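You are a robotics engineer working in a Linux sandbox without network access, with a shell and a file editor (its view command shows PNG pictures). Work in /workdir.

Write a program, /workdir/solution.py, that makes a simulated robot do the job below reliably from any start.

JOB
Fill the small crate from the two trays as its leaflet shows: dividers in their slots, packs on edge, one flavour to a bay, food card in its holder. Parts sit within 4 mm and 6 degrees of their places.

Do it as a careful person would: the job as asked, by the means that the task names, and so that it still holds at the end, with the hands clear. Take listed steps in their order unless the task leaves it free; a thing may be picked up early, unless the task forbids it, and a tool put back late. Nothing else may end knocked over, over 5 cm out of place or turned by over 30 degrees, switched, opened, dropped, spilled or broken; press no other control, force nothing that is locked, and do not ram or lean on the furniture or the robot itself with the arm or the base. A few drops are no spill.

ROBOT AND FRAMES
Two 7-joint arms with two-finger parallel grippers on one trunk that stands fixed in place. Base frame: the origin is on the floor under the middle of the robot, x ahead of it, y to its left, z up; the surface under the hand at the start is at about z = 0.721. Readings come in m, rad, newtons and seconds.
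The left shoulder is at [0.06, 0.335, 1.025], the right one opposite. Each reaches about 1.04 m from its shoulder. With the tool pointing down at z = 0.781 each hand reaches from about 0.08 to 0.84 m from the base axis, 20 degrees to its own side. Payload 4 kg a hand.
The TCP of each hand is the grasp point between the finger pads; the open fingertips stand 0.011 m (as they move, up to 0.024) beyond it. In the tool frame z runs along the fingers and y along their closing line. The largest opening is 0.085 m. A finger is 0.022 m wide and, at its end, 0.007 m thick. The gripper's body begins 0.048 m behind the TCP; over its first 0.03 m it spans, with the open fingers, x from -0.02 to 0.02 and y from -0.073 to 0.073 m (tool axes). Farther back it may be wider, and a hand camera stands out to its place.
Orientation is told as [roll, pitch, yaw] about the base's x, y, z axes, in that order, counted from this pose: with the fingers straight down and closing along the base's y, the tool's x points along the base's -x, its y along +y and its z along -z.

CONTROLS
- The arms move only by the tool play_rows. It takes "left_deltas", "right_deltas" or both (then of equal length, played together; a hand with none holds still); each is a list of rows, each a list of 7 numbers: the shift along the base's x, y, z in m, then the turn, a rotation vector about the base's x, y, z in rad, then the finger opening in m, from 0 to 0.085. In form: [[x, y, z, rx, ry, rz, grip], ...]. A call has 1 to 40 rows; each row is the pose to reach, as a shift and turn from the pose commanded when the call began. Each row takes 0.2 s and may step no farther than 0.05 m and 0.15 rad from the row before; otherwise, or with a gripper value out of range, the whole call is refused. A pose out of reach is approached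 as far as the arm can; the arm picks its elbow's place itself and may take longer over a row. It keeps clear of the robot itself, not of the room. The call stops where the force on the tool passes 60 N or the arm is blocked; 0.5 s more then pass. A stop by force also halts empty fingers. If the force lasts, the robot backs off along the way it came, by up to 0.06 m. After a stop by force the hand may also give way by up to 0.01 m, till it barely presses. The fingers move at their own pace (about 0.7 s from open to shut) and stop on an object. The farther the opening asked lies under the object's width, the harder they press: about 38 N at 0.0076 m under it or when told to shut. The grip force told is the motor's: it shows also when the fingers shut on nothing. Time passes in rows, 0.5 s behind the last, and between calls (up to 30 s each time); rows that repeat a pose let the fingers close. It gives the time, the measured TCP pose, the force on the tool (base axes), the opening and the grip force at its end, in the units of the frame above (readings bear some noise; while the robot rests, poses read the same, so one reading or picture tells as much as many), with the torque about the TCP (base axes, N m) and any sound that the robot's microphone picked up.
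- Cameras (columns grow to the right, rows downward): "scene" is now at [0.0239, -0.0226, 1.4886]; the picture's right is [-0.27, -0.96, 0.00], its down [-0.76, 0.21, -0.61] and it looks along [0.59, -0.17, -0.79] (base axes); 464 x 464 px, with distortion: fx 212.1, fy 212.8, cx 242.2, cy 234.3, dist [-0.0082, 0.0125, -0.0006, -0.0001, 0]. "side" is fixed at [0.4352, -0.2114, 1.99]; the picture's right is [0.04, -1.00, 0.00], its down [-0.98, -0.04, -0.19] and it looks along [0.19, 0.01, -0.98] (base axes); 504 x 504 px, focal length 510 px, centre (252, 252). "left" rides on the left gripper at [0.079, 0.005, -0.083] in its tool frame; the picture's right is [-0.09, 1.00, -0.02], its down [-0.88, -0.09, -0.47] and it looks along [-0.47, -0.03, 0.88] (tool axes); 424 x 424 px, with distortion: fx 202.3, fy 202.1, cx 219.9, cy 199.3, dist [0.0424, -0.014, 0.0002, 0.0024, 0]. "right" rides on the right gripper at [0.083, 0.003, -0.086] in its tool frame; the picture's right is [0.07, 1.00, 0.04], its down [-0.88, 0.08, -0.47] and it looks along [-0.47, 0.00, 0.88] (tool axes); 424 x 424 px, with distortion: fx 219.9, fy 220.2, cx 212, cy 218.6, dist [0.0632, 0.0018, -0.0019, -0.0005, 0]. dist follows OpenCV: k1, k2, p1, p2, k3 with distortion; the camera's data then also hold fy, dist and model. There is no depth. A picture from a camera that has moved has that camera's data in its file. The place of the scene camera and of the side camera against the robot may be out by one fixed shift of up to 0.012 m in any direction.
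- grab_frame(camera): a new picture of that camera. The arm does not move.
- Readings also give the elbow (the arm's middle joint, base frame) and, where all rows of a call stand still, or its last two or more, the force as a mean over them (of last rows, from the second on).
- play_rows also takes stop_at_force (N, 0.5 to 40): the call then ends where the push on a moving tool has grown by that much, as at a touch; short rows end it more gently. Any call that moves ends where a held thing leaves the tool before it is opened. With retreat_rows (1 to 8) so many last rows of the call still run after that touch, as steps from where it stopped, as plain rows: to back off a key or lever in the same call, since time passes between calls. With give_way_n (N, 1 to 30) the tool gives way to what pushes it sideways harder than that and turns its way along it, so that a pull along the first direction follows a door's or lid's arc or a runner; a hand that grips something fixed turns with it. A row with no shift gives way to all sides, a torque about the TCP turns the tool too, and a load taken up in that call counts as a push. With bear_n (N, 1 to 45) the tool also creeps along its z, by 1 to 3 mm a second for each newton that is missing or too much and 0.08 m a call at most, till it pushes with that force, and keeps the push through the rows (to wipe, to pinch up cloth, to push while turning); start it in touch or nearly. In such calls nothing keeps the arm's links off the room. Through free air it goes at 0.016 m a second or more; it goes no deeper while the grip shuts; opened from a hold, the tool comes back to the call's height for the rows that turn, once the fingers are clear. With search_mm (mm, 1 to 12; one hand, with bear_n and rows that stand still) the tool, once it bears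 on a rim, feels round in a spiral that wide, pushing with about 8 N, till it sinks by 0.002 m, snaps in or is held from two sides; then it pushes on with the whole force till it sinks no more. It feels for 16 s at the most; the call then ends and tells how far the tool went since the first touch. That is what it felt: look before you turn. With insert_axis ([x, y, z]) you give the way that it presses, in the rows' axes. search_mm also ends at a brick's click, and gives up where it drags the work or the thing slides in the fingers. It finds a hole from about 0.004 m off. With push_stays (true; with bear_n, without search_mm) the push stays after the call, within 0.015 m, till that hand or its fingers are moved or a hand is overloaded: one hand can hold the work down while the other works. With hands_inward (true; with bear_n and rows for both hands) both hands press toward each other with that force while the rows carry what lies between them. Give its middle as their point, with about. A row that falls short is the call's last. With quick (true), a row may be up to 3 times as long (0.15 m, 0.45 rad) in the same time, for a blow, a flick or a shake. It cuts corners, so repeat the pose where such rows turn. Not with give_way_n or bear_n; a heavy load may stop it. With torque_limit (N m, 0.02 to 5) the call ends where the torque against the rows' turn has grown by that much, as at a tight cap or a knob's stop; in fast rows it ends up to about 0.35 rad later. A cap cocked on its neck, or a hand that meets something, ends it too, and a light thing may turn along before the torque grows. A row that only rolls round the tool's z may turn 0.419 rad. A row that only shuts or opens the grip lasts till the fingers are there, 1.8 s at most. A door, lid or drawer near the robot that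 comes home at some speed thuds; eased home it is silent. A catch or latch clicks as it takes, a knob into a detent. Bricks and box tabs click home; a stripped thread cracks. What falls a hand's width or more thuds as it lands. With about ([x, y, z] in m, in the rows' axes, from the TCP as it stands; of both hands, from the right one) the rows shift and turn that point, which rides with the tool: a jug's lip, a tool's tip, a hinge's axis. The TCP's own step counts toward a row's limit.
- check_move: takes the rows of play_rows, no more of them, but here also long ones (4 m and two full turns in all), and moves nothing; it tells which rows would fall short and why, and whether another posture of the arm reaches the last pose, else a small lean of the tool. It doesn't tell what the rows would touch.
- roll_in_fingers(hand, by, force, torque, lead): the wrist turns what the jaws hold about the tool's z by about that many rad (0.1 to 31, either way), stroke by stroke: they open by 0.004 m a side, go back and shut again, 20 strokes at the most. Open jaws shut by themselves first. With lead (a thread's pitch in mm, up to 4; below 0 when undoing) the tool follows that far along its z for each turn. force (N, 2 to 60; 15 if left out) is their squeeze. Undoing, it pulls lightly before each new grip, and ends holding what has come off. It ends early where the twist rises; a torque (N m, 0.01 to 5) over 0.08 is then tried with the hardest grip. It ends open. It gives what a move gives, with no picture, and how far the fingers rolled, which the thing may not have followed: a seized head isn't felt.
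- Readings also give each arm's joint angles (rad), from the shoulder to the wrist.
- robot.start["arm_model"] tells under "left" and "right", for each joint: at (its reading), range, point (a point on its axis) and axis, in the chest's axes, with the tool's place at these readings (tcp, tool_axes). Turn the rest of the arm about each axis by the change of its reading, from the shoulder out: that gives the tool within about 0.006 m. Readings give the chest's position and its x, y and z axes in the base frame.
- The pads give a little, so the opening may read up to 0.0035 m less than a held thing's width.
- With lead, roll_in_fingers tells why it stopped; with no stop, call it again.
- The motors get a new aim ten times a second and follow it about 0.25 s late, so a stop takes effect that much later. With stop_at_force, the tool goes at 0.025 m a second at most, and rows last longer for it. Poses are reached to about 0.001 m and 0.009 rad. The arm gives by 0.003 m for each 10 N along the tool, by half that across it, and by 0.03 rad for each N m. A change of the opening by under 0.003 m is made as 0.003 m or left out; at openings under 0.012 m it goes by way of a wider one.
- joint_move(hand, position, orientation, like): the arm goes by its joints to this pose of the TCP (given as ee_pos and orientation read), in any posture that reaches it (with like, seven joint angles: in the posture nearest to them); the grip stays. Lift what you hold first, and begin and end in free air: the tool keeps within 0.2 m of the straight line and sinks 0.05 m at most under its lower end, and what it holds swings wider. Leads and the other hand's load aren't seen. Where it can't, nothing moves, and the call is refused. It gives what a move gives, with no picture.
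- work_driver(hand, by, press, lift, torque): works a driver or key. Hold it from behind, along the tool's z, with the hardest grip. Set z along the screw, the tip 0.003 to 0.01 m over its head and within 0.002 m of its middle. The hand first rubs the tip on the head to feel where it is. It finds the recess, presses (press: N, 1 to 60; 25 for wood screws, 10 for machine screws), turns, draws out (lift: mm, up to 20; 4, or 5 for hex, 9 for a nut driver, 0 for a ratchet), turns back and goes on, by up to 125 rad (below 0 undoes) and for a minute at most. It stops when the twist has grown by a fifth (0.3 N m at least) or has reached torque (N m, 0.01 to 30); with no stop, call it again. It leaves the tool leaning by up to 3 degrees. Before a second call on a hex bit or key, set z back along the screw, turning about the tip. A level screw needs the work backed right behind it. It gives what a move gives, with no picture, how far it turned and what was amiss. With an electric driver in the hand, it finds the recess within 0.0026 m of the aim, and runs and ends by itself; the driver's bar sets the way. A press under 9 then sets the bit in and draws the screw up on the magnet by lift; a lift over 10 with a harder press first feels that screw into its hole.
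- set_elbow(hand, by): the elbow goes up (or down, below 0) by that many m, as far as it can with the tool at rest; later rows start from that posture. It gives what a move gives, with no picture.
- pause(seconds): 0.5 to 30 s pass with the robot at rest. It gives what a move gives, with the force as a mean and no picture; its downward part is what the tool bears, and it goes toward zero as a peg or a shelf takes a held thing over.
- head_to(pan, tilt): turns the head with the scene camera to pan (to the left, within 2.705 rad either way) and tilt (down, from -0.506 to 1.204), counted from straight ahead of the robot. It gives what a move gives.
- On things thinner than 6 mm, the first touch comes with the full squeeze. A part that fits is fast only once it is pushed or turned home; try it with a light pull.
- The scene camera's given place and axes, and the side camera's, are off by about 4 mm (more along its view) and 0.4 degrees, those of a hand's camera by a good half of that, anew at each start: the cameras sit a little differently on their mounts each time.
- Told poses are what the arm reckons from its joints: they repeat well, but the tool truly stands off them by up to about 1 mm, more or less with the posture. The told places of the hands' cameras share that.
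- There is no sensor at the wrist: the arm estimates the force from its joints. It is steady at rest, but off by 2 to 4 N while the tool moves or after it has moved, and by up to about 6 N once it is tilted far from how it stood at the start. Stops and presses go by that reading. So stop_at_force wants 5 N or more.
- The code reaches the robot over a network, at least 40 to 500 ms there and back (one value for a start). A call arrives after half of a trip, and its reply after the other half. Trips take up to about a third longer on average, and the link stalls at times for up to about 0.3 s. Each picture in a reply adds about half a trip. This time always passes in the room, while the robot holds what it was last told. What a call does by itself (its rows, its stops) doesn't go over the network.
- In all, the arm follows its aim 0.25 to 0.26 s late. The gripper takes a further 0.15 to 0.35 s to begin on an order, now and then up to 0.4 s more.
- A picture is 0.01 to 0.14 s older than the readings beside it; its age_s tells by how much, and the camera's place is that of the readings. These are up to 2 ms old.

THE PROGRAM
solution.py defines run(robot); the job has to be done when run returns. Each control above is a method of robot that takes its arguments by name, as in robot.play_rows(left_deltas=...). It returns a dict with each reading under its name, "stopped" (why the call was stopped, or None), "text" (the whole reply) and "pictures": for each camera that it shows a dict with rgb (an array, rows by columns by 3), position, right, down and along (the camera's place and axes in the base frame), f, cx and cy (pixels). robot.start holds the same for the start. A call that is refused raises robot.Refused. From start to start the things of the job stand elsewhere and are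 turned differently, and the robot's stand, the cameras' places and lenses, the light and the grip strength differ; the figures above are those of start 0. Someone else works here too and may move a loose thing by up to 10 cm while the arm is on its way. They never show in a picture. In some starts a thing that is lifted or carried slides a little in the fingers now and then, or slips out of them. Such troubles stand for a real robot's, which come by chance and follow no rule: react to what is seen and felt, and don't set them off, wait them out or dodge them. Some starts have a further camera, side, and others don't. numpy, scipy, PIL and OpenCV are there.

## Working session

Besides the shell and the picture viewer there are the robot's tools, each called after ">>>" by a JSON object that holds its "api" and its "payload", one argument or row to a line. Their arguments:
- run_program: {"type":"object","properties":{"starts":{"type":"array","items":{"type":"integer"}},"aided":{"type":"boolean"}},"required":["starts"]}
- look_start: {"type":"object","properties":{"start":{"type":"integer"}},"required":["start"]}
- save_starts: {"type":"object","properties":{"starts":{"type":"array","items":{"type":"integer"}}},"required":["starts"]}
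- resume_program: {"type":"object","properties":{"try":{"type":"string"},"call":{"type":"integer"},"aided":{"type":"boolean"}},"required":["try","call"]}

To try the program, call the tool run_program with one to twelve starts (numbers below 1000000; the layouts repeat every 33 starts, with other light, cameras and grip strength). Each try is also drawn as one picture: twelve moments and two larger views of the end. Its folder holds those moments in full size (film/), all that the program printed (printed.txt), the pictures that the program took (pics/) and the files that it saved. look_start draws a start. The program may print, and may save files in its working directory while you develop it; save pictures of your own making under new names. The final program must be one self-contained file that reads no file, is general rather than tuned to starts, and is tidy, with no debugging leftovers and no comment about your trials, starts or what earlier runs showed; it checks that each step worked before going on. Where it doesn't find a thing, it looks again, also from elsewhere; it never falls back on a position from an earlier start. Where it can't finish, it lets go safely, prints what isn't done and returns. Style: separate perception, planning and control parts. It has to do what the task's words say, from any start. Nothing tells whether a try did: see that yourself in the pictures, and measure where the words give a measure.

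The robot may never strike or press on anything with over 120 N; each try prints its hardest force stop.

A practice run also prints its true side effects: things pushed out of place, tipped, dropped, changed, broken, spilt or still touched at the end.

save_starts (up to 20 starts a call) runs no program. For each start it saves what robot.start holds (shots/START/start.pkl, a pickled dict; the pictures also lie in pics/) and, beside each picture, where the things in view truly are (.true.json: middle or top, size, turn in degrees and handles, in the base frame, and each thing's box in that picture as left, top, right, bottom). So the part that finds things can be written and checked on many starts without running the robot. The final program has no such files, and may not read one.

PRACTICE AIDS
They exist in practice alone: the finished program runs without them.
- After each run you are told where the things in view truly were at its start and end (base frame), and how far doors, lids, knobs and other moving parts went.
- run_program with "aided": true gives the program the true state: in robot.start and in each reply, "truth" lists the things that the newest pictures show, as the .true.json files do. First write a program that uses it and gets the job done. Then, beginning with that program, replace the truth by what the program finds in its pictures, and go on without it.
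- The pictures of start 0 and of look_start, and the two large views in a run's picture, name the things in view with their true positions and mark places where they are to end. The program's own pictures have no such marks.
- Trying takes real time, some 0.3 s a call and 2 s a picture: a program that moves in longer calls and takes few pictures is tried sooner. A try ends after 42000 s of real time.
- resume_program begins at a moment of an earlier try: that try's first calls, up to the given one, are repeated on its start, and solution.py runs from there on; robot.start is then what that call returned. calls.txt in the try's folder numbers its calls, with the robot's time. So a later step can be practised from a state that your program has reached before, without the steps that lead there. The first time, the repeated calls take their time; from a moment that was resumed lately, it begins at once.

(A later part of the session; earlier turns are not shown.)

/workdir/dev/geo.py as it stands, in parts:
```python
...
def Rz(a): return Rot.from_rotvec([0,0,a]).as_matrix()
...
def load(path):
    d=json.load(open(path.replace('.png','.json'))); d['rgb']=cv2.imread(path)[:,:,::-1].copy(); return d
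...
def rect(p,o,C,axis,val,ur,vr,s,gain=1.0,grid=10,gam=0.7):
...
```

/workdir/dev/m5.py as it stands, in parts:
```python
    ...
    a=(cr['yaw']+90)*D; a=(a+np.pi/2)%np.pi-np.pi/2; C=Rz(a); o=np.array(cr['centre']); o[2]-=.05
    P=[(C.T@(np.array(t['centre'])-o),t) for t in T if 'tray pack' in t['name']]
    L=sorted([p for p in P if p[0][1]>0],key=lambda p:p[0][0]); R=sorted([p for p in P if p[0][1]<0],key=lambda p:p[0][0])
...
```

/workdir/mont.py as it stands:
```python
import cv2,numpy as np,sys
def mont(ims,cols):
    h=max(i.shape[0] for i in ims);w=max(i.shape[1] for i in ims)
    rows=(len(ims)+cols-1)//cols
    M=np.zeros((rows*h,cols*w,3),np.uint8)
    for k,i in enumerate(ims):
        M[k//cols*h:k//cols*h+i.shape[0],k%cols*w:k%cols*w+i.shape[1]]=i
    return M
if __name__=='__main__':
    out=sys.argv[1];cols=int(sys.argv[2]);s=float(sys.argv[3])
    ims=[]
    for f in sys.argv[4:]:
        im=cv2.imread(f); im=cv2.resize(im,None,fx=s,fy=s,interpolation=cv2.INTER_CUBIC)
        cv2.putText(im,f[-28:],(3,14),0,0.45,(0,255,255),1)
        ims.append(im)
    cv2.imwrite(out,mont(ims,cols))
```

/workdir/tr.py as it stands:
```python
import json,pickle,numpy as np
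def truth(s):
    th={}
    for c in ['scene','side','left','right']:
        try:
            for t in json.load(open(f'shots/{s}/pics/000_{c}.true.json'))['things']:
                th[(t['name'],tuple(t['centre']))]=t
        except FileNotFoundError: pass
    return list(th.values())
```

```bash
cd /workdir; grep -E "^(left|right) t=|^    |out of reach|stop" runs/008_start0/printed.txt | sed -E 's/ q \[.*//; s/to \[[^]]*\] //; s/ +/ /g; s/stop None \[\]//; s/tray pack//' | awk '/^(left|right) t=/{ if (prev!="") print prev; prev=$0; next} /straddle|tilted|shut|lifted|over|down|left |held/{ if (prev!="") print prev; prev=""; print}' | cut -c1-135 | grep -v "small blue" | sed -n 8,200p | awk '!/err/ || /True|force|w 0.0(1|2|0)[0-9]* [1-9]/' | cut -c1-120 | head -150
```

```text
left t=25.6 err [ 0. -0.2 0.1] [ 0.18 -0.14 0.07] F [-0.1, 1.7, 2.0] w 0.0041 34.0 
left t=28.1 err [-0.3 -0.3 -0.3] [ 0.09 -0.02 0.07] F [0.2, 0.5, -1.0] w 0.0041 34.0 
 lifted card divider [-159.8 107.1 157. ] [ 71.6 -275.1 65. ] -101.0 0
 lifted card divider [-188.4 107.7 37. ] [ 43. -277.5 -55. ] -101.0 0
left t=30.4 err [ 0.1 -0.5 0.7] [ 0.13 -0.03 -0.01] F [0.6, 3.7, -1.4] w 0.0041 33.1 
left t=32.4 err [-0.2 -0.8 0. ] [-0.12 -0.12 -0.03] F [0.6, 2.3, -0.2] w 0.0041 33.4 
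 over card divider [1.000e-01 1.178e+02 1.400e+02] [ 229.5 -247.7 48. ] -11.0 0
left t=37.5 err [-0.2 -0.6 0.2] [-0.1 -0. -0.09] F [-1.3, 1.7, 2.2] w 0.0041 34.2 
 down card divider [1.000e-01 1.178e+02 3.600e+01] [ 229.5 -247.7 -56. ] -11.0 0
 left card divider [1.000e-01 1.178e+02 3.500e+01] [ 229.5 -247.7 -57. ] -11.0 0
right t=52.9 err [-0.2 0. 0.1] [-0.24 -0.01 -0.3 ] F [1.1, 0.7, 1.9] w 0.0024 31.6 
right t=55.4 err [-0.2 0.1 0.4] [-0.24 -0.01 -0.3 ] F [1.4, 0.2, 1.0] w 0.0024 32.4 
 lifted food card [-225.2 19. 162. ] [ 15.7 -369.5 70. ] 79.0 0
right t=57.1 err [-0.2 0.3 0. ] [-0.24 -0.01 -0.18] F [-0.3, 0.0, -0.4] w 0.0024 31.8 
 over food card [-117.6 0.2 188. ] [ 124.7 -377. 96. ] 79.0 0
right t=62.4 err [0.5 0. 5. ] [-0.3 -0.35 -0.18] F [1.2, 0.4, 1.4] w 0.0024 32.0 stop stopped in row 19 (right hand): th
 down food card [-116.7 0.4 88. ] [ 125.6 -376.7 -4. ] 79.0 1
 left food card [-115.5 -0.4 87. ] [ 126.9 -377.4 -5. ] 79.0 0
left t=77.5 err [-0.2 -0.2 0. ] [-0.09 0.18 0.08] F [0.3, 2.3, 1.7] w 0.0197 12.6 
left t=80.0 err [-0.3 0.1 0. ] [-0.09 0.18 0.08] F [0.2, 0.5, 0.1] w 0.0197 13.4 
 lifted vanilla  [-202.2 388.2 48. ] [ 0. 0. -44.] -107.0 0
 lifted pandan  [-122.3 380.3 48. ] [ 80.4 0.5 -44. ] -107.0 0
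left t=82.3 err [-0.3 -0.7 -0. ] [-0.01 0.17 0.13] F [0.4, 1.3, 0.1] w 0.0197 13.2 
left t=84.4 err [ 0. -0.2 -0.7] [0.02 0.09 0.14] F [-0.8, 0.9, -1.5] w 0.0197 13.0 
 over card divider [1.000e-01 1.178e+02 3.500e+01] [ 229.5 -247.7 -57. ] -11.0 0
left t=89.5 err [-0.1 -0. -0.7] [0.02 0.09 0.14] F [-0.7, 2.0, 0.9] w 0.0197 13.0 
 down card divider [1.000e-01 1.178e+02 3.500e+01] [ 229.5 -247.7 -57. ] -11.0 0
 left card divider [1.000e-01 1.178e+02 3.500e+01] [ 229.5 -247.7 -57. ] -11.0 0
left hand out of reach, approached as far as the arm can: row 7 (row 7: joint 4 at its end (1 is at the shoulder); short
left hand out of reach, approached as far as the arm can: row 2 (row 2: joint 4 at its end (1 is at the shoulder); short
left hand out of reach, approached as far as the arm can: row 6 (row 6: joint 4 at its end (1 is at the shoulder); short
 straddle chocolate  [-82.7 375.8 48. ] [120.2 0.2 -44. ] -107.0 0
 straddle orange  [ -3.7 367.7 48. ] [199.6 0.4 -44. ] -107.0 0
left hand out of reach, approached as far as the arm can: row 4 (row 4: joint 4 at its end (1 is at the shoulder); short
 tilted chocolate  [-82.7 375.8 48. ] [120.2 0.2 -44. ] -107.0 0
 tilted orange  [ -3.7 367.7 48. ] [199.6 0.4 -44. ] -107.0 0
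left hand out of reach, approached as far as the arm can: row 1 (row 1: joint 4 at its end (1 is at the shoulder); short
 shut chocolate  [-82.7 375.8 48. ] [120.2 0.2 -44. ] -107.0 0
 shut orange  [ -3.7 367.7 48. ] [199.6 0.4 -44. ] -107.0 0
left hand out of reach, approached as far as the arm can: row 3 (row 3: joint 4 at its end (1 is at the shoulder); short
 lifted chocolate  [-82.7 375.8 48. ] [120.2 0.2 -44. ] -107.0 0
 lifted orange  [ -3.7 367.7 48. ] [199.6 0.4 -44. ] -107.0 0
 straddle orange  [ -3.7 367.7 48. ] [199.6 0.4 -44. ] -107.0 0
 straddle chocolate  [ 36.7 364.4 48. ] [240.1 1.3 -44. ] 73.0 0
 tilted orange  [ -9.7 367.6 50. ] [193.6 -0.4 -42. ] -107.0 10
 tilted chocolate  [ 36.7 364.4 48. ] [240.1 1.3 -44. ] 73.0 0
left t=132.4 err [ 1. 0.4 -0.7] [-0.04 0.25 -0.12] F [1.3, 0.8, 0.7] w 0.0187 14.1 
 shut orange  [-11.9 368.2 49. ] [191.4 -0. -43. ] -107.0 11
 shut chocolate  [ 36.7 364.4 48. ] [240.1 1.3 -44. ] 73.0 0
left t=135.4 err [-0. 0.1 -0.6] [-0.03 0.31 -0.06] F [0.3, 2.6, -0.2] w 0.0187 13.8 
 lifted orange  [-33.7 370. 157. ] [169.5 -0.5 65. ] -107.0 11
 lifted chocolate  [ 36.7 364.4 48. ] [240.1 1.3 -44. ] 73.0 0
left t=137.3 err [-0.4 -0. -0.6] [-0.02 0.13 -0.01] F [-0.3, 1.9, -0.4] w 0.0187 14.2 
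 over vanilla  [-202.2 388.2 48. ] [ 0. 0. -44.] -107.0 0
 over pandan  [-122.3 380.3 48. ] [ 80.4 0.5 -44. ] -107.0 0
 over orange  [-163.6 383.5 155. ] [38.9 -0.7 63. ] -107.0 0
left t=142.5 err [ 0.4 0.5 -0.8] [-0.05 0.02 -0.01] F [0.0, 0.1, 0.4] w 0.0187 14.1 
 down vanilla  [-202.2 388.2 48. ] [ 0. 0. -44.] -107.0 0
 down pandan  [-122.3 380.3 48. ] [ 80.4 0.5 -44. ] -107.0 0
 down orange  [-162.8 384.7 50. ] [ 39.6 0.6 -42. ] -107.0 0
 left vanilla  [-202.2 388.2 48. ] [ 0. 0. -44.] -107.0 0
 left pandan  [-122.3 380.3 48. ] [ 80.4 0.5 -44. ] -107.0 0
 left orange  [-161.7 383.9 48. ] [ 40.8 -0.1 -44. ] -107.0 0
 straddle chocolate  [ 36.7 364.4 48. ] [240.1 1.3 -44. ] 73.0 0
left t=154.2 err [ 1.6 -0. 1.1] [ 0.01 -0.35 0.05] F [1.9, -1.0, 1.6] w 0.0275 2.2 
 tilted chocolate  [ 26.5 364.4 50. ] [ 2.3e+02 2.0e-01 -4.2e+01] 73.0 13
left t=156.4 err [0.8 0.4 3. ] [ 0.1 -0.26 -0.01] F [2.0, -1.4, 3.5] w 0.0218 18.2 
 shut chocolate  [ 24.4 365. 51. ] [227.8 0.6 -41. ] 73.0 15
left t=159.3 err [ 0. 0.2 -0.5] [ 0.11 -0.02 0.11] F [-0.1, 0.8, -1.7] w 0.0211 17.8 
 lifted chocolate  [ -6.8 368.1 153. ] [196.5 0.5 61. ] 73.0 15
left t=160.7 err [13.4 -3.6 -2.9] [-1.7 -5.57 -0.01] F [-0.2, 1.2, -0.3] w 0.0211 17.1 
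left hand out of reach, approached as far as the arm can: row 2 (row 2: joint 4 at its end (1 is at the shoulder); short
 over chocolate  [-89.9 376.4 48. ] [112.9 0. -44. ] -107.0 0
 over chocolate  [-27.6 370.2 152. ] [175.6 0.3 60. ] 73.0 10
left t=165.6 err [ 4.9 -1.1 17.5] [-0.41 -0.94 -0. ] F [1.5, 0.6, -2.0] w 0.0221 18.2 stop stopped in row 18 (left hand)
stopped in row 18 (left hand): the force on the tool changed by as much as was asked; the commanded pose now lies on the
 down chocolate  [-89.9 376.4 48. ] [112.9 0. -44. ] -107.0 0
 down chocolate  [-39. 371.1 68. ] [164.2 -0. -24. ] 73.0 9
left hand out of reach, approached as far as the arm can: row 3 (row 3: joint 4 at its end (1 is at the shoulder); short
 left chocolate  [-89.9 376.4 48. ] [112.9 0. -44. ] -107.0 0
 left chocolate  [-28.6 370. 66. ] [ 1.746e+02 1.000e-01 -2.600e+01] 73.0 0
left t=177.7 err [1.9 0.4 3.1] [-0.42 -0.41 0.11] F [3.7, 0.7, 2.5] w 0.0275 1.6 
left t=179.8 err [1. 0.8 4.8] [-0.21 0.3 -0.01] F [1.2, 0.8, 4.6] w 0.0224 18.6 
left t=182.5 err [-1.3 -0.4 -5.4] [ 0.13 -0.16 0.11] F [1.2, 0.8, -1.8] w 0.0218 17.7 
left t=185.1 err [ 0.6 0.6 -0. ] [-0.04 -0.09 0.25] F [2.1, 2.3, 0.4] w 0.0211 17.9 
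left t=187.6 err [ 0.3 0.5 -0.5] [ 0.09 -0.13 -0.22] F [-0.9, 0.1, -3.0] w 0.0211 17.3 
right t=196.8 err [ 0. -0.4 0.6] [ 0. 0. -0.01] F [-0.4, 0.2, 4.1] w 0.0177 16.0 
right t=199.3 err [0.3 0. 0.3] [ 0. 0. -0.01] F [0.0, 1.1, -0.7] w 0.0177 15.5 
 lifted pandan  [-170.7 -340.1 168. ] [ 107.5 -721.1 76. ] 79.0 0
right t=200.4 err [ 0.2 -0.4 0. ] [ 0.02 0.11 -0.01] F [-0.5, 0.6, 0.1] w 0.0177 15.8 
 over pandan  [-170.7 -340.1 155. ] [ 107.5 -721.1 63. ] 79.0 0
right t=205.6 err [ 0.1 -0.1 0.3] [ 0.02 0.11 -0.01] F [-0.8, 0.6, -0.2] w 0.0177 15.7 
 down pandan  [-170.7 -340.1 50. ] [ 107.5 -721.1 -42. ] 79.0 0
 left pandan  [-170.7 -340.1 48. ] [ 107.5 -721.1 -44. ] 79.0 0
right t=216.7 err [ 0.1 -0.4 0.2] [ 0. 0. -0.01] F [0.3, 1.0, 1.6] w 0.0156 17.3 
right t=219.3 err [ 0. -0.3 0.2] [ 0. 0. -0.01] F [0.8, 1.8, -1.0] w 0.0156 18.0 
 lifted pandan  [-170.7 -340.1 48. ] [ 107.5 -721.1 -44. ] 79.0 0
right t=220.4 err [ 0. -0.3 -0.3] [ 0. 0. -0.01] F [0.4, 1.6, -0.1] w 0.0156 17.9 
 over pandan  [-170.7 -340.1 48. ] [ 107.5 -721.1 -44. ] 79.0 0
right t=225.6 err [ 0.5 -0.5 -0.2] [ 0.02 0.11 -0.01] F [0.2, 0.5, -0.4] w 0.0156 17.5 
 down pandan  [-170.7 -340.1 48. ] [ 107.5 -721.1 -44. ] 79.0 0
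 left pandan  [-170.7 -340.1 48. ] [ 107.5 -721.1 -44. ] 79.0 0
```

```bash
cd /workdir; grep -n "grab" runs/008_start0/calls.txt | awk '{print $1,$2,$3,$4,$5}' | tr '\n' ';' | cut -c1-1500; grep -E "^left t=(9[0-9]|10[0-9]|12[0-9]|14[5-9]|15[0-9]|17[0-9]|18[0-3])" runs/008_start0/printed.txt | sed -E 's/stop None \[\]//; s/ +/ /g' | cut -c1-190
```

```text
9:9 21.0 s grab_frame ;12:12 25.7 s grab_frame ;14:14 28.2 s grab_frame ;17:17 32.5 s grab_frame ;19:19 37.6 s grab_frame ;22:22 41.7 s grab_frame ;26:26 48.5 s grab_frame ;29:29 53.0 s grab_frame ;31:31 55.5 s grab_frame ;33:33 57.2 s grab_frame ;35:35 62.5 s grab_frame ;38:38 66.4 s grab_frame ;42:42 73.0 s grab_frame ;45:45 77.5 s grab_frame ;47:47 80.0 s grab_frame ;50:50 84.5 s grab_frame ;52:52 89.6 s grab_frame ;55:55 93.5 s grab_frame ;59:59 99.4 s grab_frame ;61:61 101.9 s grab_frame ;63:63 103.5 s grab_frame ;65:65 104.9 s grab_frame ;67:67 106.4 s grab_frame ;70:70 110.9 s grab_frame ;72:72 116.0 s grab_frame ;75:75 120.2 s grab_frame ;79:79 126.0 s grab_frame ;81:81 128.5 s grab_frame ;83:83 130.2 s grab_frame ;85:85 132.6 s grab_frame ;87:87 135.5 s grab_frame ;89:89 137.4 s grab_frame ;91:91 142.6 s grab_frame ;94:94 146.7 s grab_frame ;97:97 149.7 s grab_frame ;99:99 152.2 s grab_frame ;101:101 154.3 s grab_frame ;103:103 156.5 s grab_frame ;105:105 159.4 s grab_frame ;107:107 160.8 s grab_frame ;109:109 165.7 s grab_frame ;112:112 169.4 s grab_frame ;115:115 172.6 s grab_frame ;117:117 175.2 s grab_frame ;119:119 177.8 s grab_frame ;121:121 179.9 s grab_frame ;123:123 182.6 s grab_frame ;125:125 185.1 s grab_frame ;126:126 185.3 s grab_frame ;130:130 192.1 s grab_frame ;133:133 196.8 s grab_frame ;135:135 199.4 s grab_frame ;137:137 200.5 s grab_frame ;139:139 205.6 s grab_frame ;142:142 209.8 s grab_frame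 ;145:145 212.3 s grab_frame ;148:148 216.8 s grab_fram
left t=91.4 to [ 0.7788 -0.1094 0.8413] err [-0.1 -0. -0.6] [0.02 0.09 0.14] F [-0.7, 2.1, 2.3] w 0.0265 0.0 q [0.653, 1.203, 0.115, 0.581, 0.14, 0.888, -0.508] 1.8s
left t=93.4 to [ 0.7788 -0.1094 0.9313] err [-0.2 0.1 -0.7] [0.04 0.2 0.14] F [0.1, 1.3, -0.5] w 0.0265 0.1 q [0.642, 1.157, 0.105, 0.396, 0.127, 1.117, -0.461] 1.4s
left t=95.9 to [0.7215 0.0729 0.951 ] err [-0.3 -0.2 0.2] [-0.03 0.1 0.05] F [-1.6, 1.6, 0.4] w 0.0265 0.0 q [-0.024, 0.836, -0.529, 1.131, 0.066, 0.833, 0.675] 1.6s
left t=98.2 to [0.7792 0.1484 0.9202] err [-4.6 -5.1 1.5] [0.01 0.36 3.42] F [0.9, 2.9, 1.0] w 0.0323 0.0 q [0.03, 1.347, -0.717, 0.038, 0.168, 1.714, 1.695] 1.8s
left t=99.3 to [0.7872 0.1459 0.8608] err [-8.5 -1.2 29.8] [-0.13 -0.01 1.81] F [1.7, 2.7, 0.2] w 0.0323 0.0 q [0.028, 1.391, -0.712, 0.037, 0.162, 1.688, 1.747] 0.8s
left t=101.9 to [0.7925 0.1443 0.8212] err [-8.6 0.9 30.1] [ 0.07 -0.46 1.04] F [0.7, 0.9, 2.0] w 0.0323 0.1 q [0.028, 1.442, -0.632, 0.038, 0.089, 1.644, 1.791] 1.8s
left t=103.4 to [0.7848 0.1467 0.8219] err [-2.3 -1.1 19. ] [-0.34 -1.8 0.98] F [-0.7, 0.8, 0.9] w 0.0272 0.0 q [0.028, 1.456, -0.614, 0.04, 0.073, 1.639, 1.796] 1.1s
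left t=104.8 to [0.7848 0.1467 0.8219] err [-3.9 -1.1 14.3] [-0.38 -1.57 0.75] F [0.2, 1.8, 2.8] w 0.0184 0.3 q [0.019, 1.45, -0.616, 0.07, 0.075, 1.623, 1.798] 1.5s
left t=106.3 to [0.7738 0.15 0.9313] err [ 4.1 -3.2 -71.4] [-0.38 -1.57 0.75] F [0.7, 0.4, 0.8] w 0.0184 0.1 q [0.012, 1.41, -0.606, 0.094, 0.059, 1.637, 1.782] 1.7s
left t=108.9 to [0.712 0.0238 0.951 ] err [-0.2 0.1 -0.1] [-0.1 -0.31 -0.07] F [0.8, 0.9, -0.2] w 0.0184 0.0 q [0.124, 0.815, -0.382, 1.126, -0.044, 0.805, 0.672] 1.7s
left t=120.1 to [ 0.7821 -0.0611 0.9393] err [ 0.3 0.6 -0.6] [ 0.17 -0.17 -0.09] F [-1.5, 0.7, 0.4] w 0.0265 0.0 q [0.607, 1.037, 0.159, 0.639, 0.056, 0.979, -0.386] 1.4s
left t=122.2 to [0.7215 0.0729 0.951 ] err [ 0.3 0.2 -0.1] [-0.14 -0.23 -0.27] F [-0.8, 0.6, 0.1] w 0.0265 0.1 q [0.229, 0.922, -0.206, 0.763, 0.007, 1.253, 0.646] 1.3s
left t=124.6 to [0.8041 0.1282 0.9202] err [ 0.3 -0.1 -0.8] [-0.04 0.25 -0.01] F [0.4, 2.1, -0.2] w 0.0333 0.1 q [0.236, 1.201, -0.225, 0.241, 0.209, 1.48, 1.578] 1.8s
left t=125.9 to [0.817 0.1243 0.8617] err [ 0.3 0.4 -0.4] [-0.04 0.25 0.11] F [0.6, 2.0, -0.6] w 0.0333 0.1 q [0.236, 1.278, -0.22, 0.255, 0.208, 1.391, 1.576] 0.9s
left t=128.4 to [0.8256 0.1216 0.8227] err [ 0.3 0.5 -0.4] [-0.04 0.25 -0.01] F [-0.3, 0.5, -1.5] w 0.0333 0.1 q [0.243, 1.36, -0.215, 0.188, 0.206, 1.374, 1.585] 2.0s
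left t=146.6 to [0.6763 0.1673 0.915 ] err [-0.1 0.3 -0.2] [-0.05 0.02 -0.01] F [0.0, 0.9, -1.6] w 0.0303 0.0 q [0.164, 0.915, -0.244, 0.864, 0.194, 1.381, 1.517] 1.5s
left t=148.4 to [0.8292 0.1205 0.9164] err [-0. 0.3 -0.7] [0.25 0.23 0.11] F [-1.5, 1.5, -0.4] w 0.0333 0.1 q [0.215, 1.129, -0.232, 0.454, 0.22, 1.225, 1.548] 1.2s
left t=149.6 to [0.8489 0.1145 0.86 ] err [-0.1 0.4 -0.6] [0.25 0.23 0.11] F [0.0, 2.1, -0.1] w 0.0333 0.1 q [0.229, 1.257, -0.223, 0.346, 0.22, 1.204, 1.56] 0.8s
left t=152.1 to [0.8619 0.1105 0.8224] err [ 0.1 0.6 -0.5] [0.27 0.1 0.11] F [-2.2, 1.9, 1.5] w 0.0333 0.0 q [0.246, 1.379, -0.22, 0.176, 0.215, 1.244, 1.583] 1.7s
left t=154.2 to [0.8413 0.1168 0.8221] err [ 1.6 -0. 1.1] [ 0.01 -0.35 0.05] F [1.9, -1.0, 1.6] w 0.0275 2.2 q [0.243, 1.354, -0.218, 0.213, 0.213, 1.295, 1.58] 2.5s
left t=156.4 to [0.8413 0.1168 0.8221] err [0.8 0.4 3. ] [ 0.1 -0.26 -0.01] F [2.0, -1.4, 3.5] w 0.0218 18.2 q [0.241, 1.349, -0.218, 0.218, 0.213, 1.295, 1.58] 3.4s
left t=159.3 to [0.8123 0.1257 0.9278] err [ 0. 0.2 -0.5] [ 0.11 -0.02 0.11] F [-0.1, 0.8, -1.7] w 0.0211 17.8 q [0.225, 1.14, -0.223, 0.368, 0.209, 1.361, 1.562] 3.7s
left t=171.2 to [0.8549 0.1127 0.911 ] err [-0.1 0.6 0.1] [-0.3 -0.01 0.11] F [-1.8, 2.6, -0.4] w 0.034 0.1 q [0.227, 1.084, -0.11, 0.606, 0.089, 0.984, 1.578] 1.1s
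left t=172.5 to [0.881 0.1047 0.8576] err [-0.6 0.7 -1.1] [-0.3 -0.01 -0. ] F [0.0, 0.8, -1.1] w 0.034 0.1 q [0.237, 1.239, -0.106, 0.431, 0.089, 1.0, 1.587] 0.8s
left t=175.1 to [0.8983 0.0994 0.8219] err [ 0.2 0.9 -0.5] [-0.3 -0.01 -0. ] F [-0.3, 2.7, -0.4] w 0.034 0.5 q [0.25, 1.398, -0.103, 0.178, 0.084, 1.094, 1.602] 2.3s
left t=177.7 to [0.8699 0.1081 0.8198] err [1.9 0.4 3.1] [-0.42 -0.41 0.11] F [3.7, 0.7, 2.5] w 0.0275 1.6 q [0.244, 1.337, -0.103, 0.281, 0.086, 1.131, 1.595] 3.2s
left t=179.8 to [0.8699 0.1081 0.8198] err [1. 0.8 4.8] [-0.21 0.3 -0.01] F [1.2, 0.8, 4.6] w 0.0224 18.6 q [0.248, 1.36, -0.103, 0.218, 0.086, 1.183, 1.6] 3.3s
left t=182.5 to [0.8305 0.1201 0.9218] err [-1.3 -0.4 -5.4] [ 0.13 -0.16 0.11] F [1.2, 0.8, -1.8] w 0.0218 17.7 q [0.234, 1.068, -0.11, 0.586, 0.099, 1.105, 1.573] 3.6s
```

```bash
cd /workdir; P=runs/008_start0/pics; python3 mont.py v/a.png 3 1.4 $P/097_left.png $P/099_left.png $P/103_left.png $P/105_left.png $P/119_left.png $P/123_left.png
```

```text
[ WARN:0@0.008] global loadsave.cpp:275 findDecoder imread_('runs/008_start0/pics/097_left.png'): can't open/read file: check file path/integrity
Traceback (most recent call last):
  File "/workdir/mont.py", line 13, in <module>
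    im=cv2.imread(f); im=cv2.resize(im,None,fx=s,fy=s,interpolation=cv2.INTER_CUBIC)
                         ~~~~~~~~~~^^^^^^^^^^^^^^^^^^^^^^^^^^^^^^^^^^^^^^^^^^^^^^^^^
cv2.error: OpenCV(4.12.0) /io/opencv/modules/imgproc/src/resize.cpp:4208: error: (-215:Assertion failed) !ssize.empty() in function 'resize'
```

View /workdir/v/a.png

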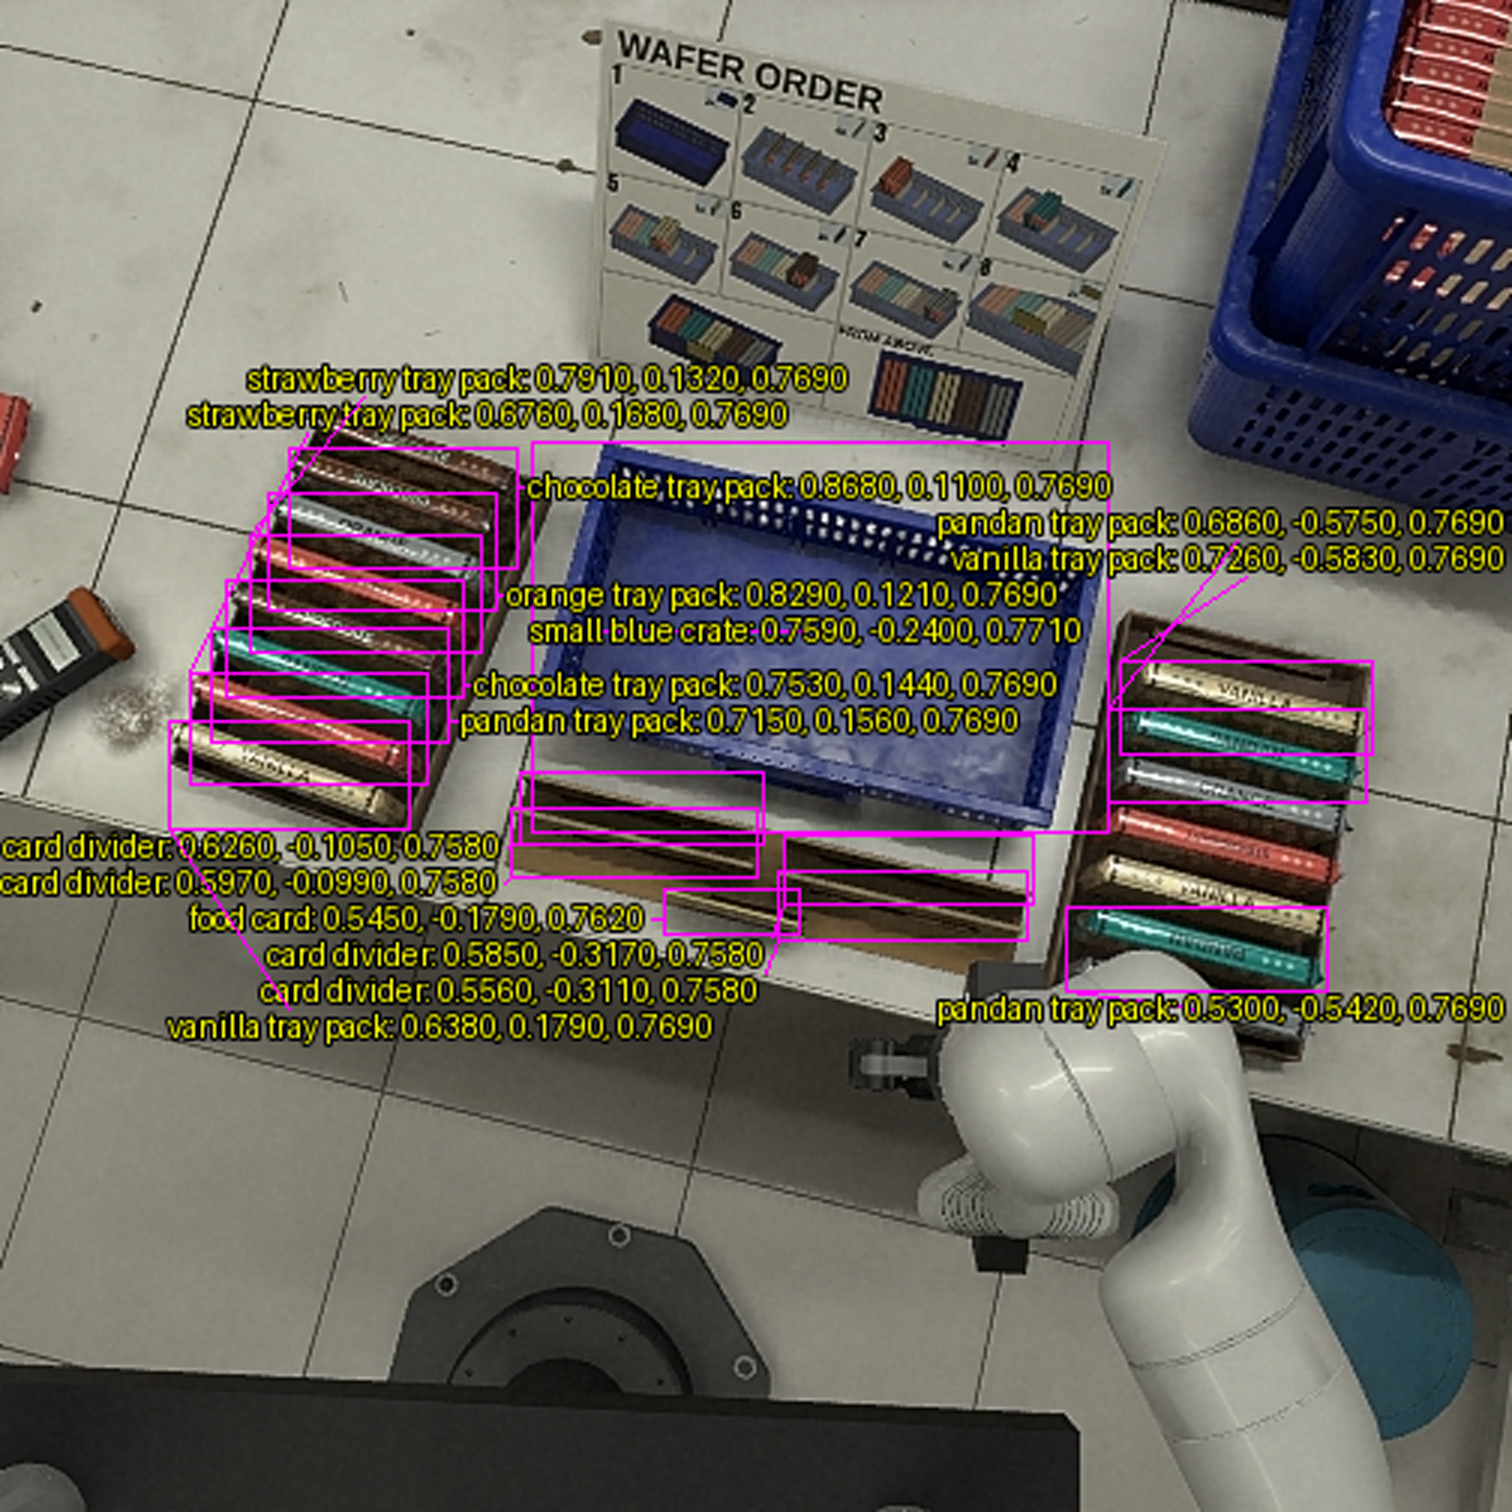

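```bash
cd /workdir; ls runs/008_start0/pics | grep png | tr '\n' ' '; ls -la runs/008_start0; cat > lm.py <<'E'
import sys,pickle,cv2,numpy as np
from mont import mont
run,out,cols,s=sys.argv[1],sys.argv[2],int(sys.argv[3]),float(sys.argv[4])
L=pickle.load(open(f'runs/{run}/log.pkl','rb'))
ims=[]
for t in sys.argv[5:]:
    d=min(L,key=lambda d:abs(d['read']['time']-float(t)))
    im=d['pictures'][d['cam']]['rgb'][:,:,::-1]; im=((im/255.)**0.7*255).astype(np.uint8)
    im=cv2.resize(im,None,fx=s,fy=s,interpolation=cv2.INTER_CUBIC); cv2.putText(im,t,(3,14),0,0.5,(0,255,255),1); ims.append(im)
cv2.imwrite(out,mont(ims,cols))
E
rm v/a.png; python3 lm.py 008_start0 v/a.png 3 1.3 149.6 152.1 156.4 159.3 177.7 182.5
```

```text
000_left.png 000_right.png 000_scene.png 000_side.png 012_left.png 016_left.png 018_left.png 022_left.png 025_left.png 028_left.png 033_right.png 037_right.png 039_right.png 042_right.png 045_right.png 048_right.png 053_left.png 057_left.png 059_left.png 063_left.png 066_left.png 069_left.png 074_left.png 077_left.png 079_left.png 081_left.png 083_left.png 087_left.png 090_left.png 093_left.png 098_left.png 100_left.png 103_left.png 105_left.png 107_left.png 110_left.png 112_left.png 116_left.png 119_left.png 121_left.png 124_left.png 126_left.png 128_left.png 130_left.png 133_left.png 136_left.png 139_left.png 142_left.png 144_left.png 146_left.png 148_left.png 151_left.png 152_side.png 156_right.png 160_right.png 162_right.png 164_right.png 166_right.png 170_right.png 173_right.png 176_right.png 179_right.png 181_right.png 183_right.png 186_right.png 190_right.png 192_right.png 194_side.png total 35668
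drwxr-xr-x 4 agent agent     4096 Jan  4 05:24 .
drwxr-xr-x 9 agent agent     4096 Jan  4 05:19 ..
-rw-r--r-- 1 agent agent     3501 Jan  1  1970 calls.txt
drwxr-xr-x 2 agent agent     4096 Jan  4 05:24 film
-rw-r--r-- 1 agent agent  1169365 Jan  1  1970 film.png
-rw-r--r-- 1 agent agent 35275907 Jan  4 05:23 log.pkl
drwxr-xr-x 2 agent agent     4096 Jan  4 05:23 pics
-rw-r--r-- 1 agent agent    40211 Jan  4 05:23 printed.txt
-rw-r--r-- 1 agent agent     6905 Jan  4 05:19 solution.py
```

View /workdir/v/a.png

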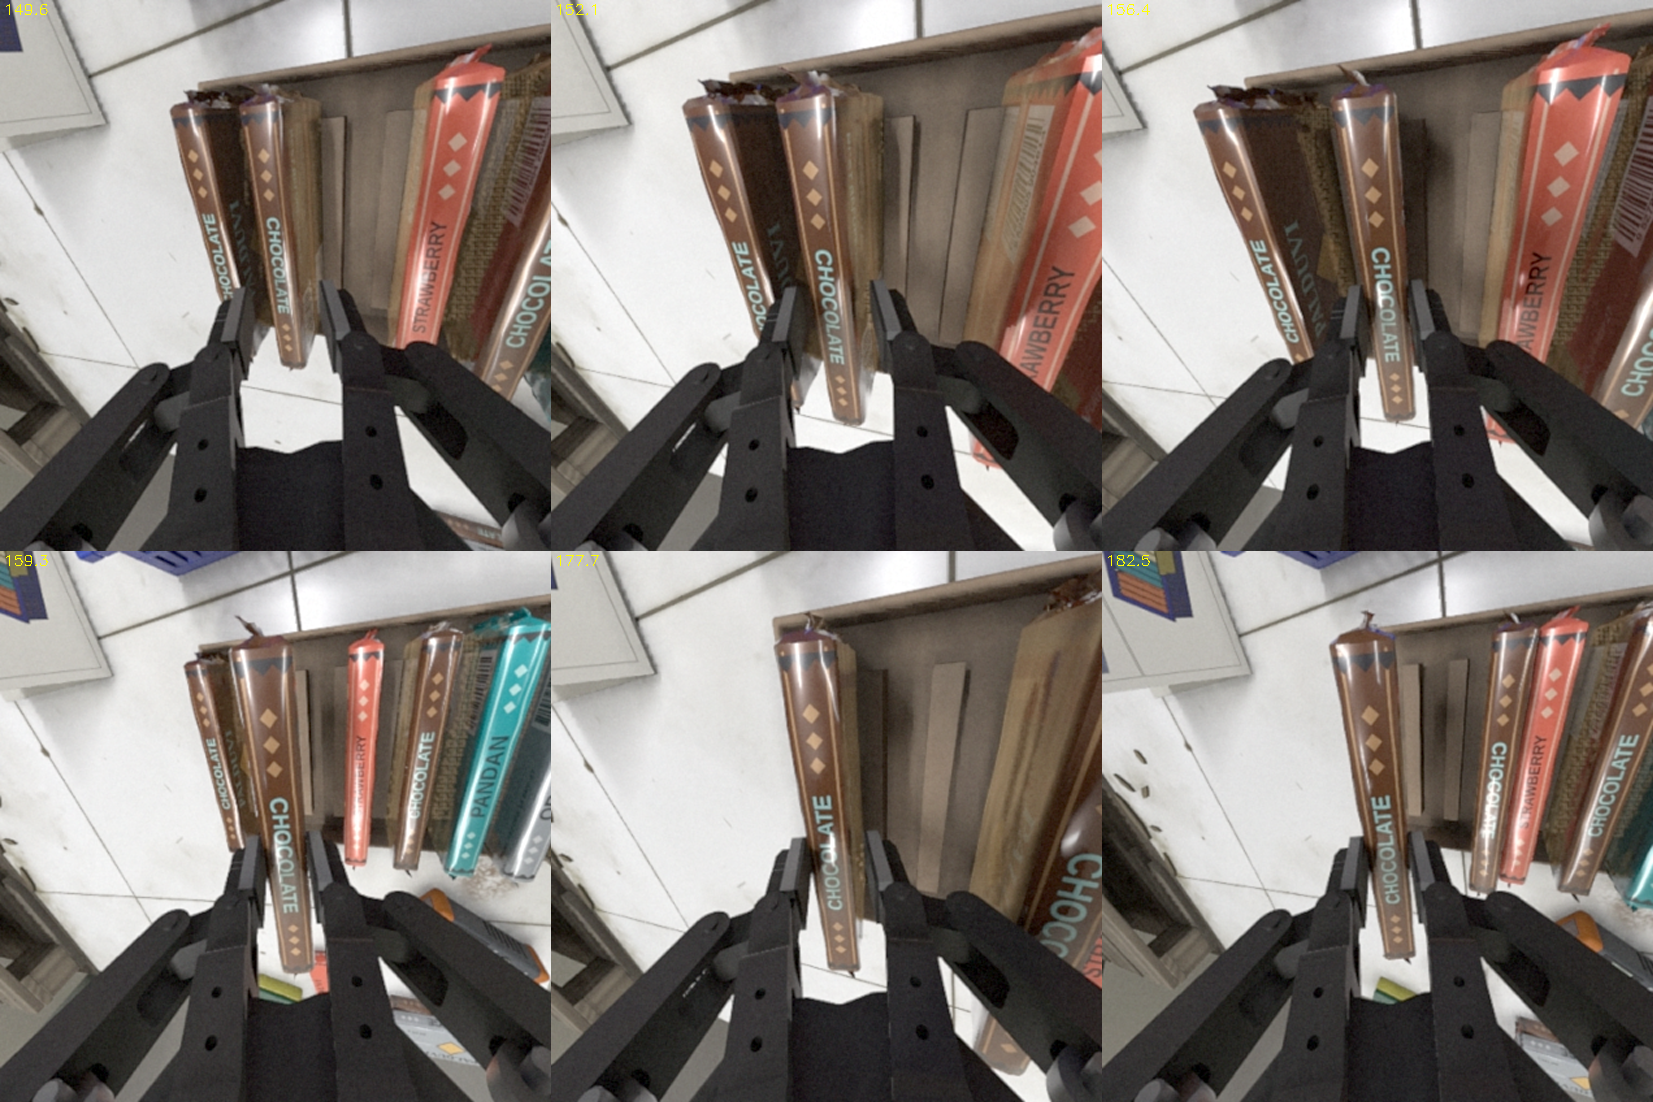

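```bash
cd /workdir; cat > dev/m6.py <<'E'
import sys; sys.path.insert(0,'dev'); sys.path.insert(0,'.')
from geo import *
from tr import truth
from mont import mont
ims=[]
for s in (17,4,26,0):
    T=truth(s); cr=[t for t in T if 'small' in t['name']][0]
    a=(cr['yaw']+90)*D; C=Rz(a); o=np.array(cr['centre']); o[2]-=.05
    p=load(f'shots/{s}/pics/000_side.png')
    ims.append(rect(p,o,C,2,0,(-900,700),(-350,500),0.5,grid=100)[::1,::1])
ims.append(cv2.resize(cv2.imread('shots/17/pics/000_scene.png')[40:300,100:464],None,fx=2.1,fy=2.1,interpolation=cv2.INTER_CUBIC)[:425])
ims.append(cv2.resize(cv2.imread('shots/4/pics/000_scene.png')[40:300,100:464],None,fx=2.1,fy=2.1,interpolation=cv2.INTER_CUBIC)[:425])
cv2.imwrite('v/a.png',mont(ims,2))
E
rm v/a.png; python3 dev/m6.py
```

```text
(no output)
```

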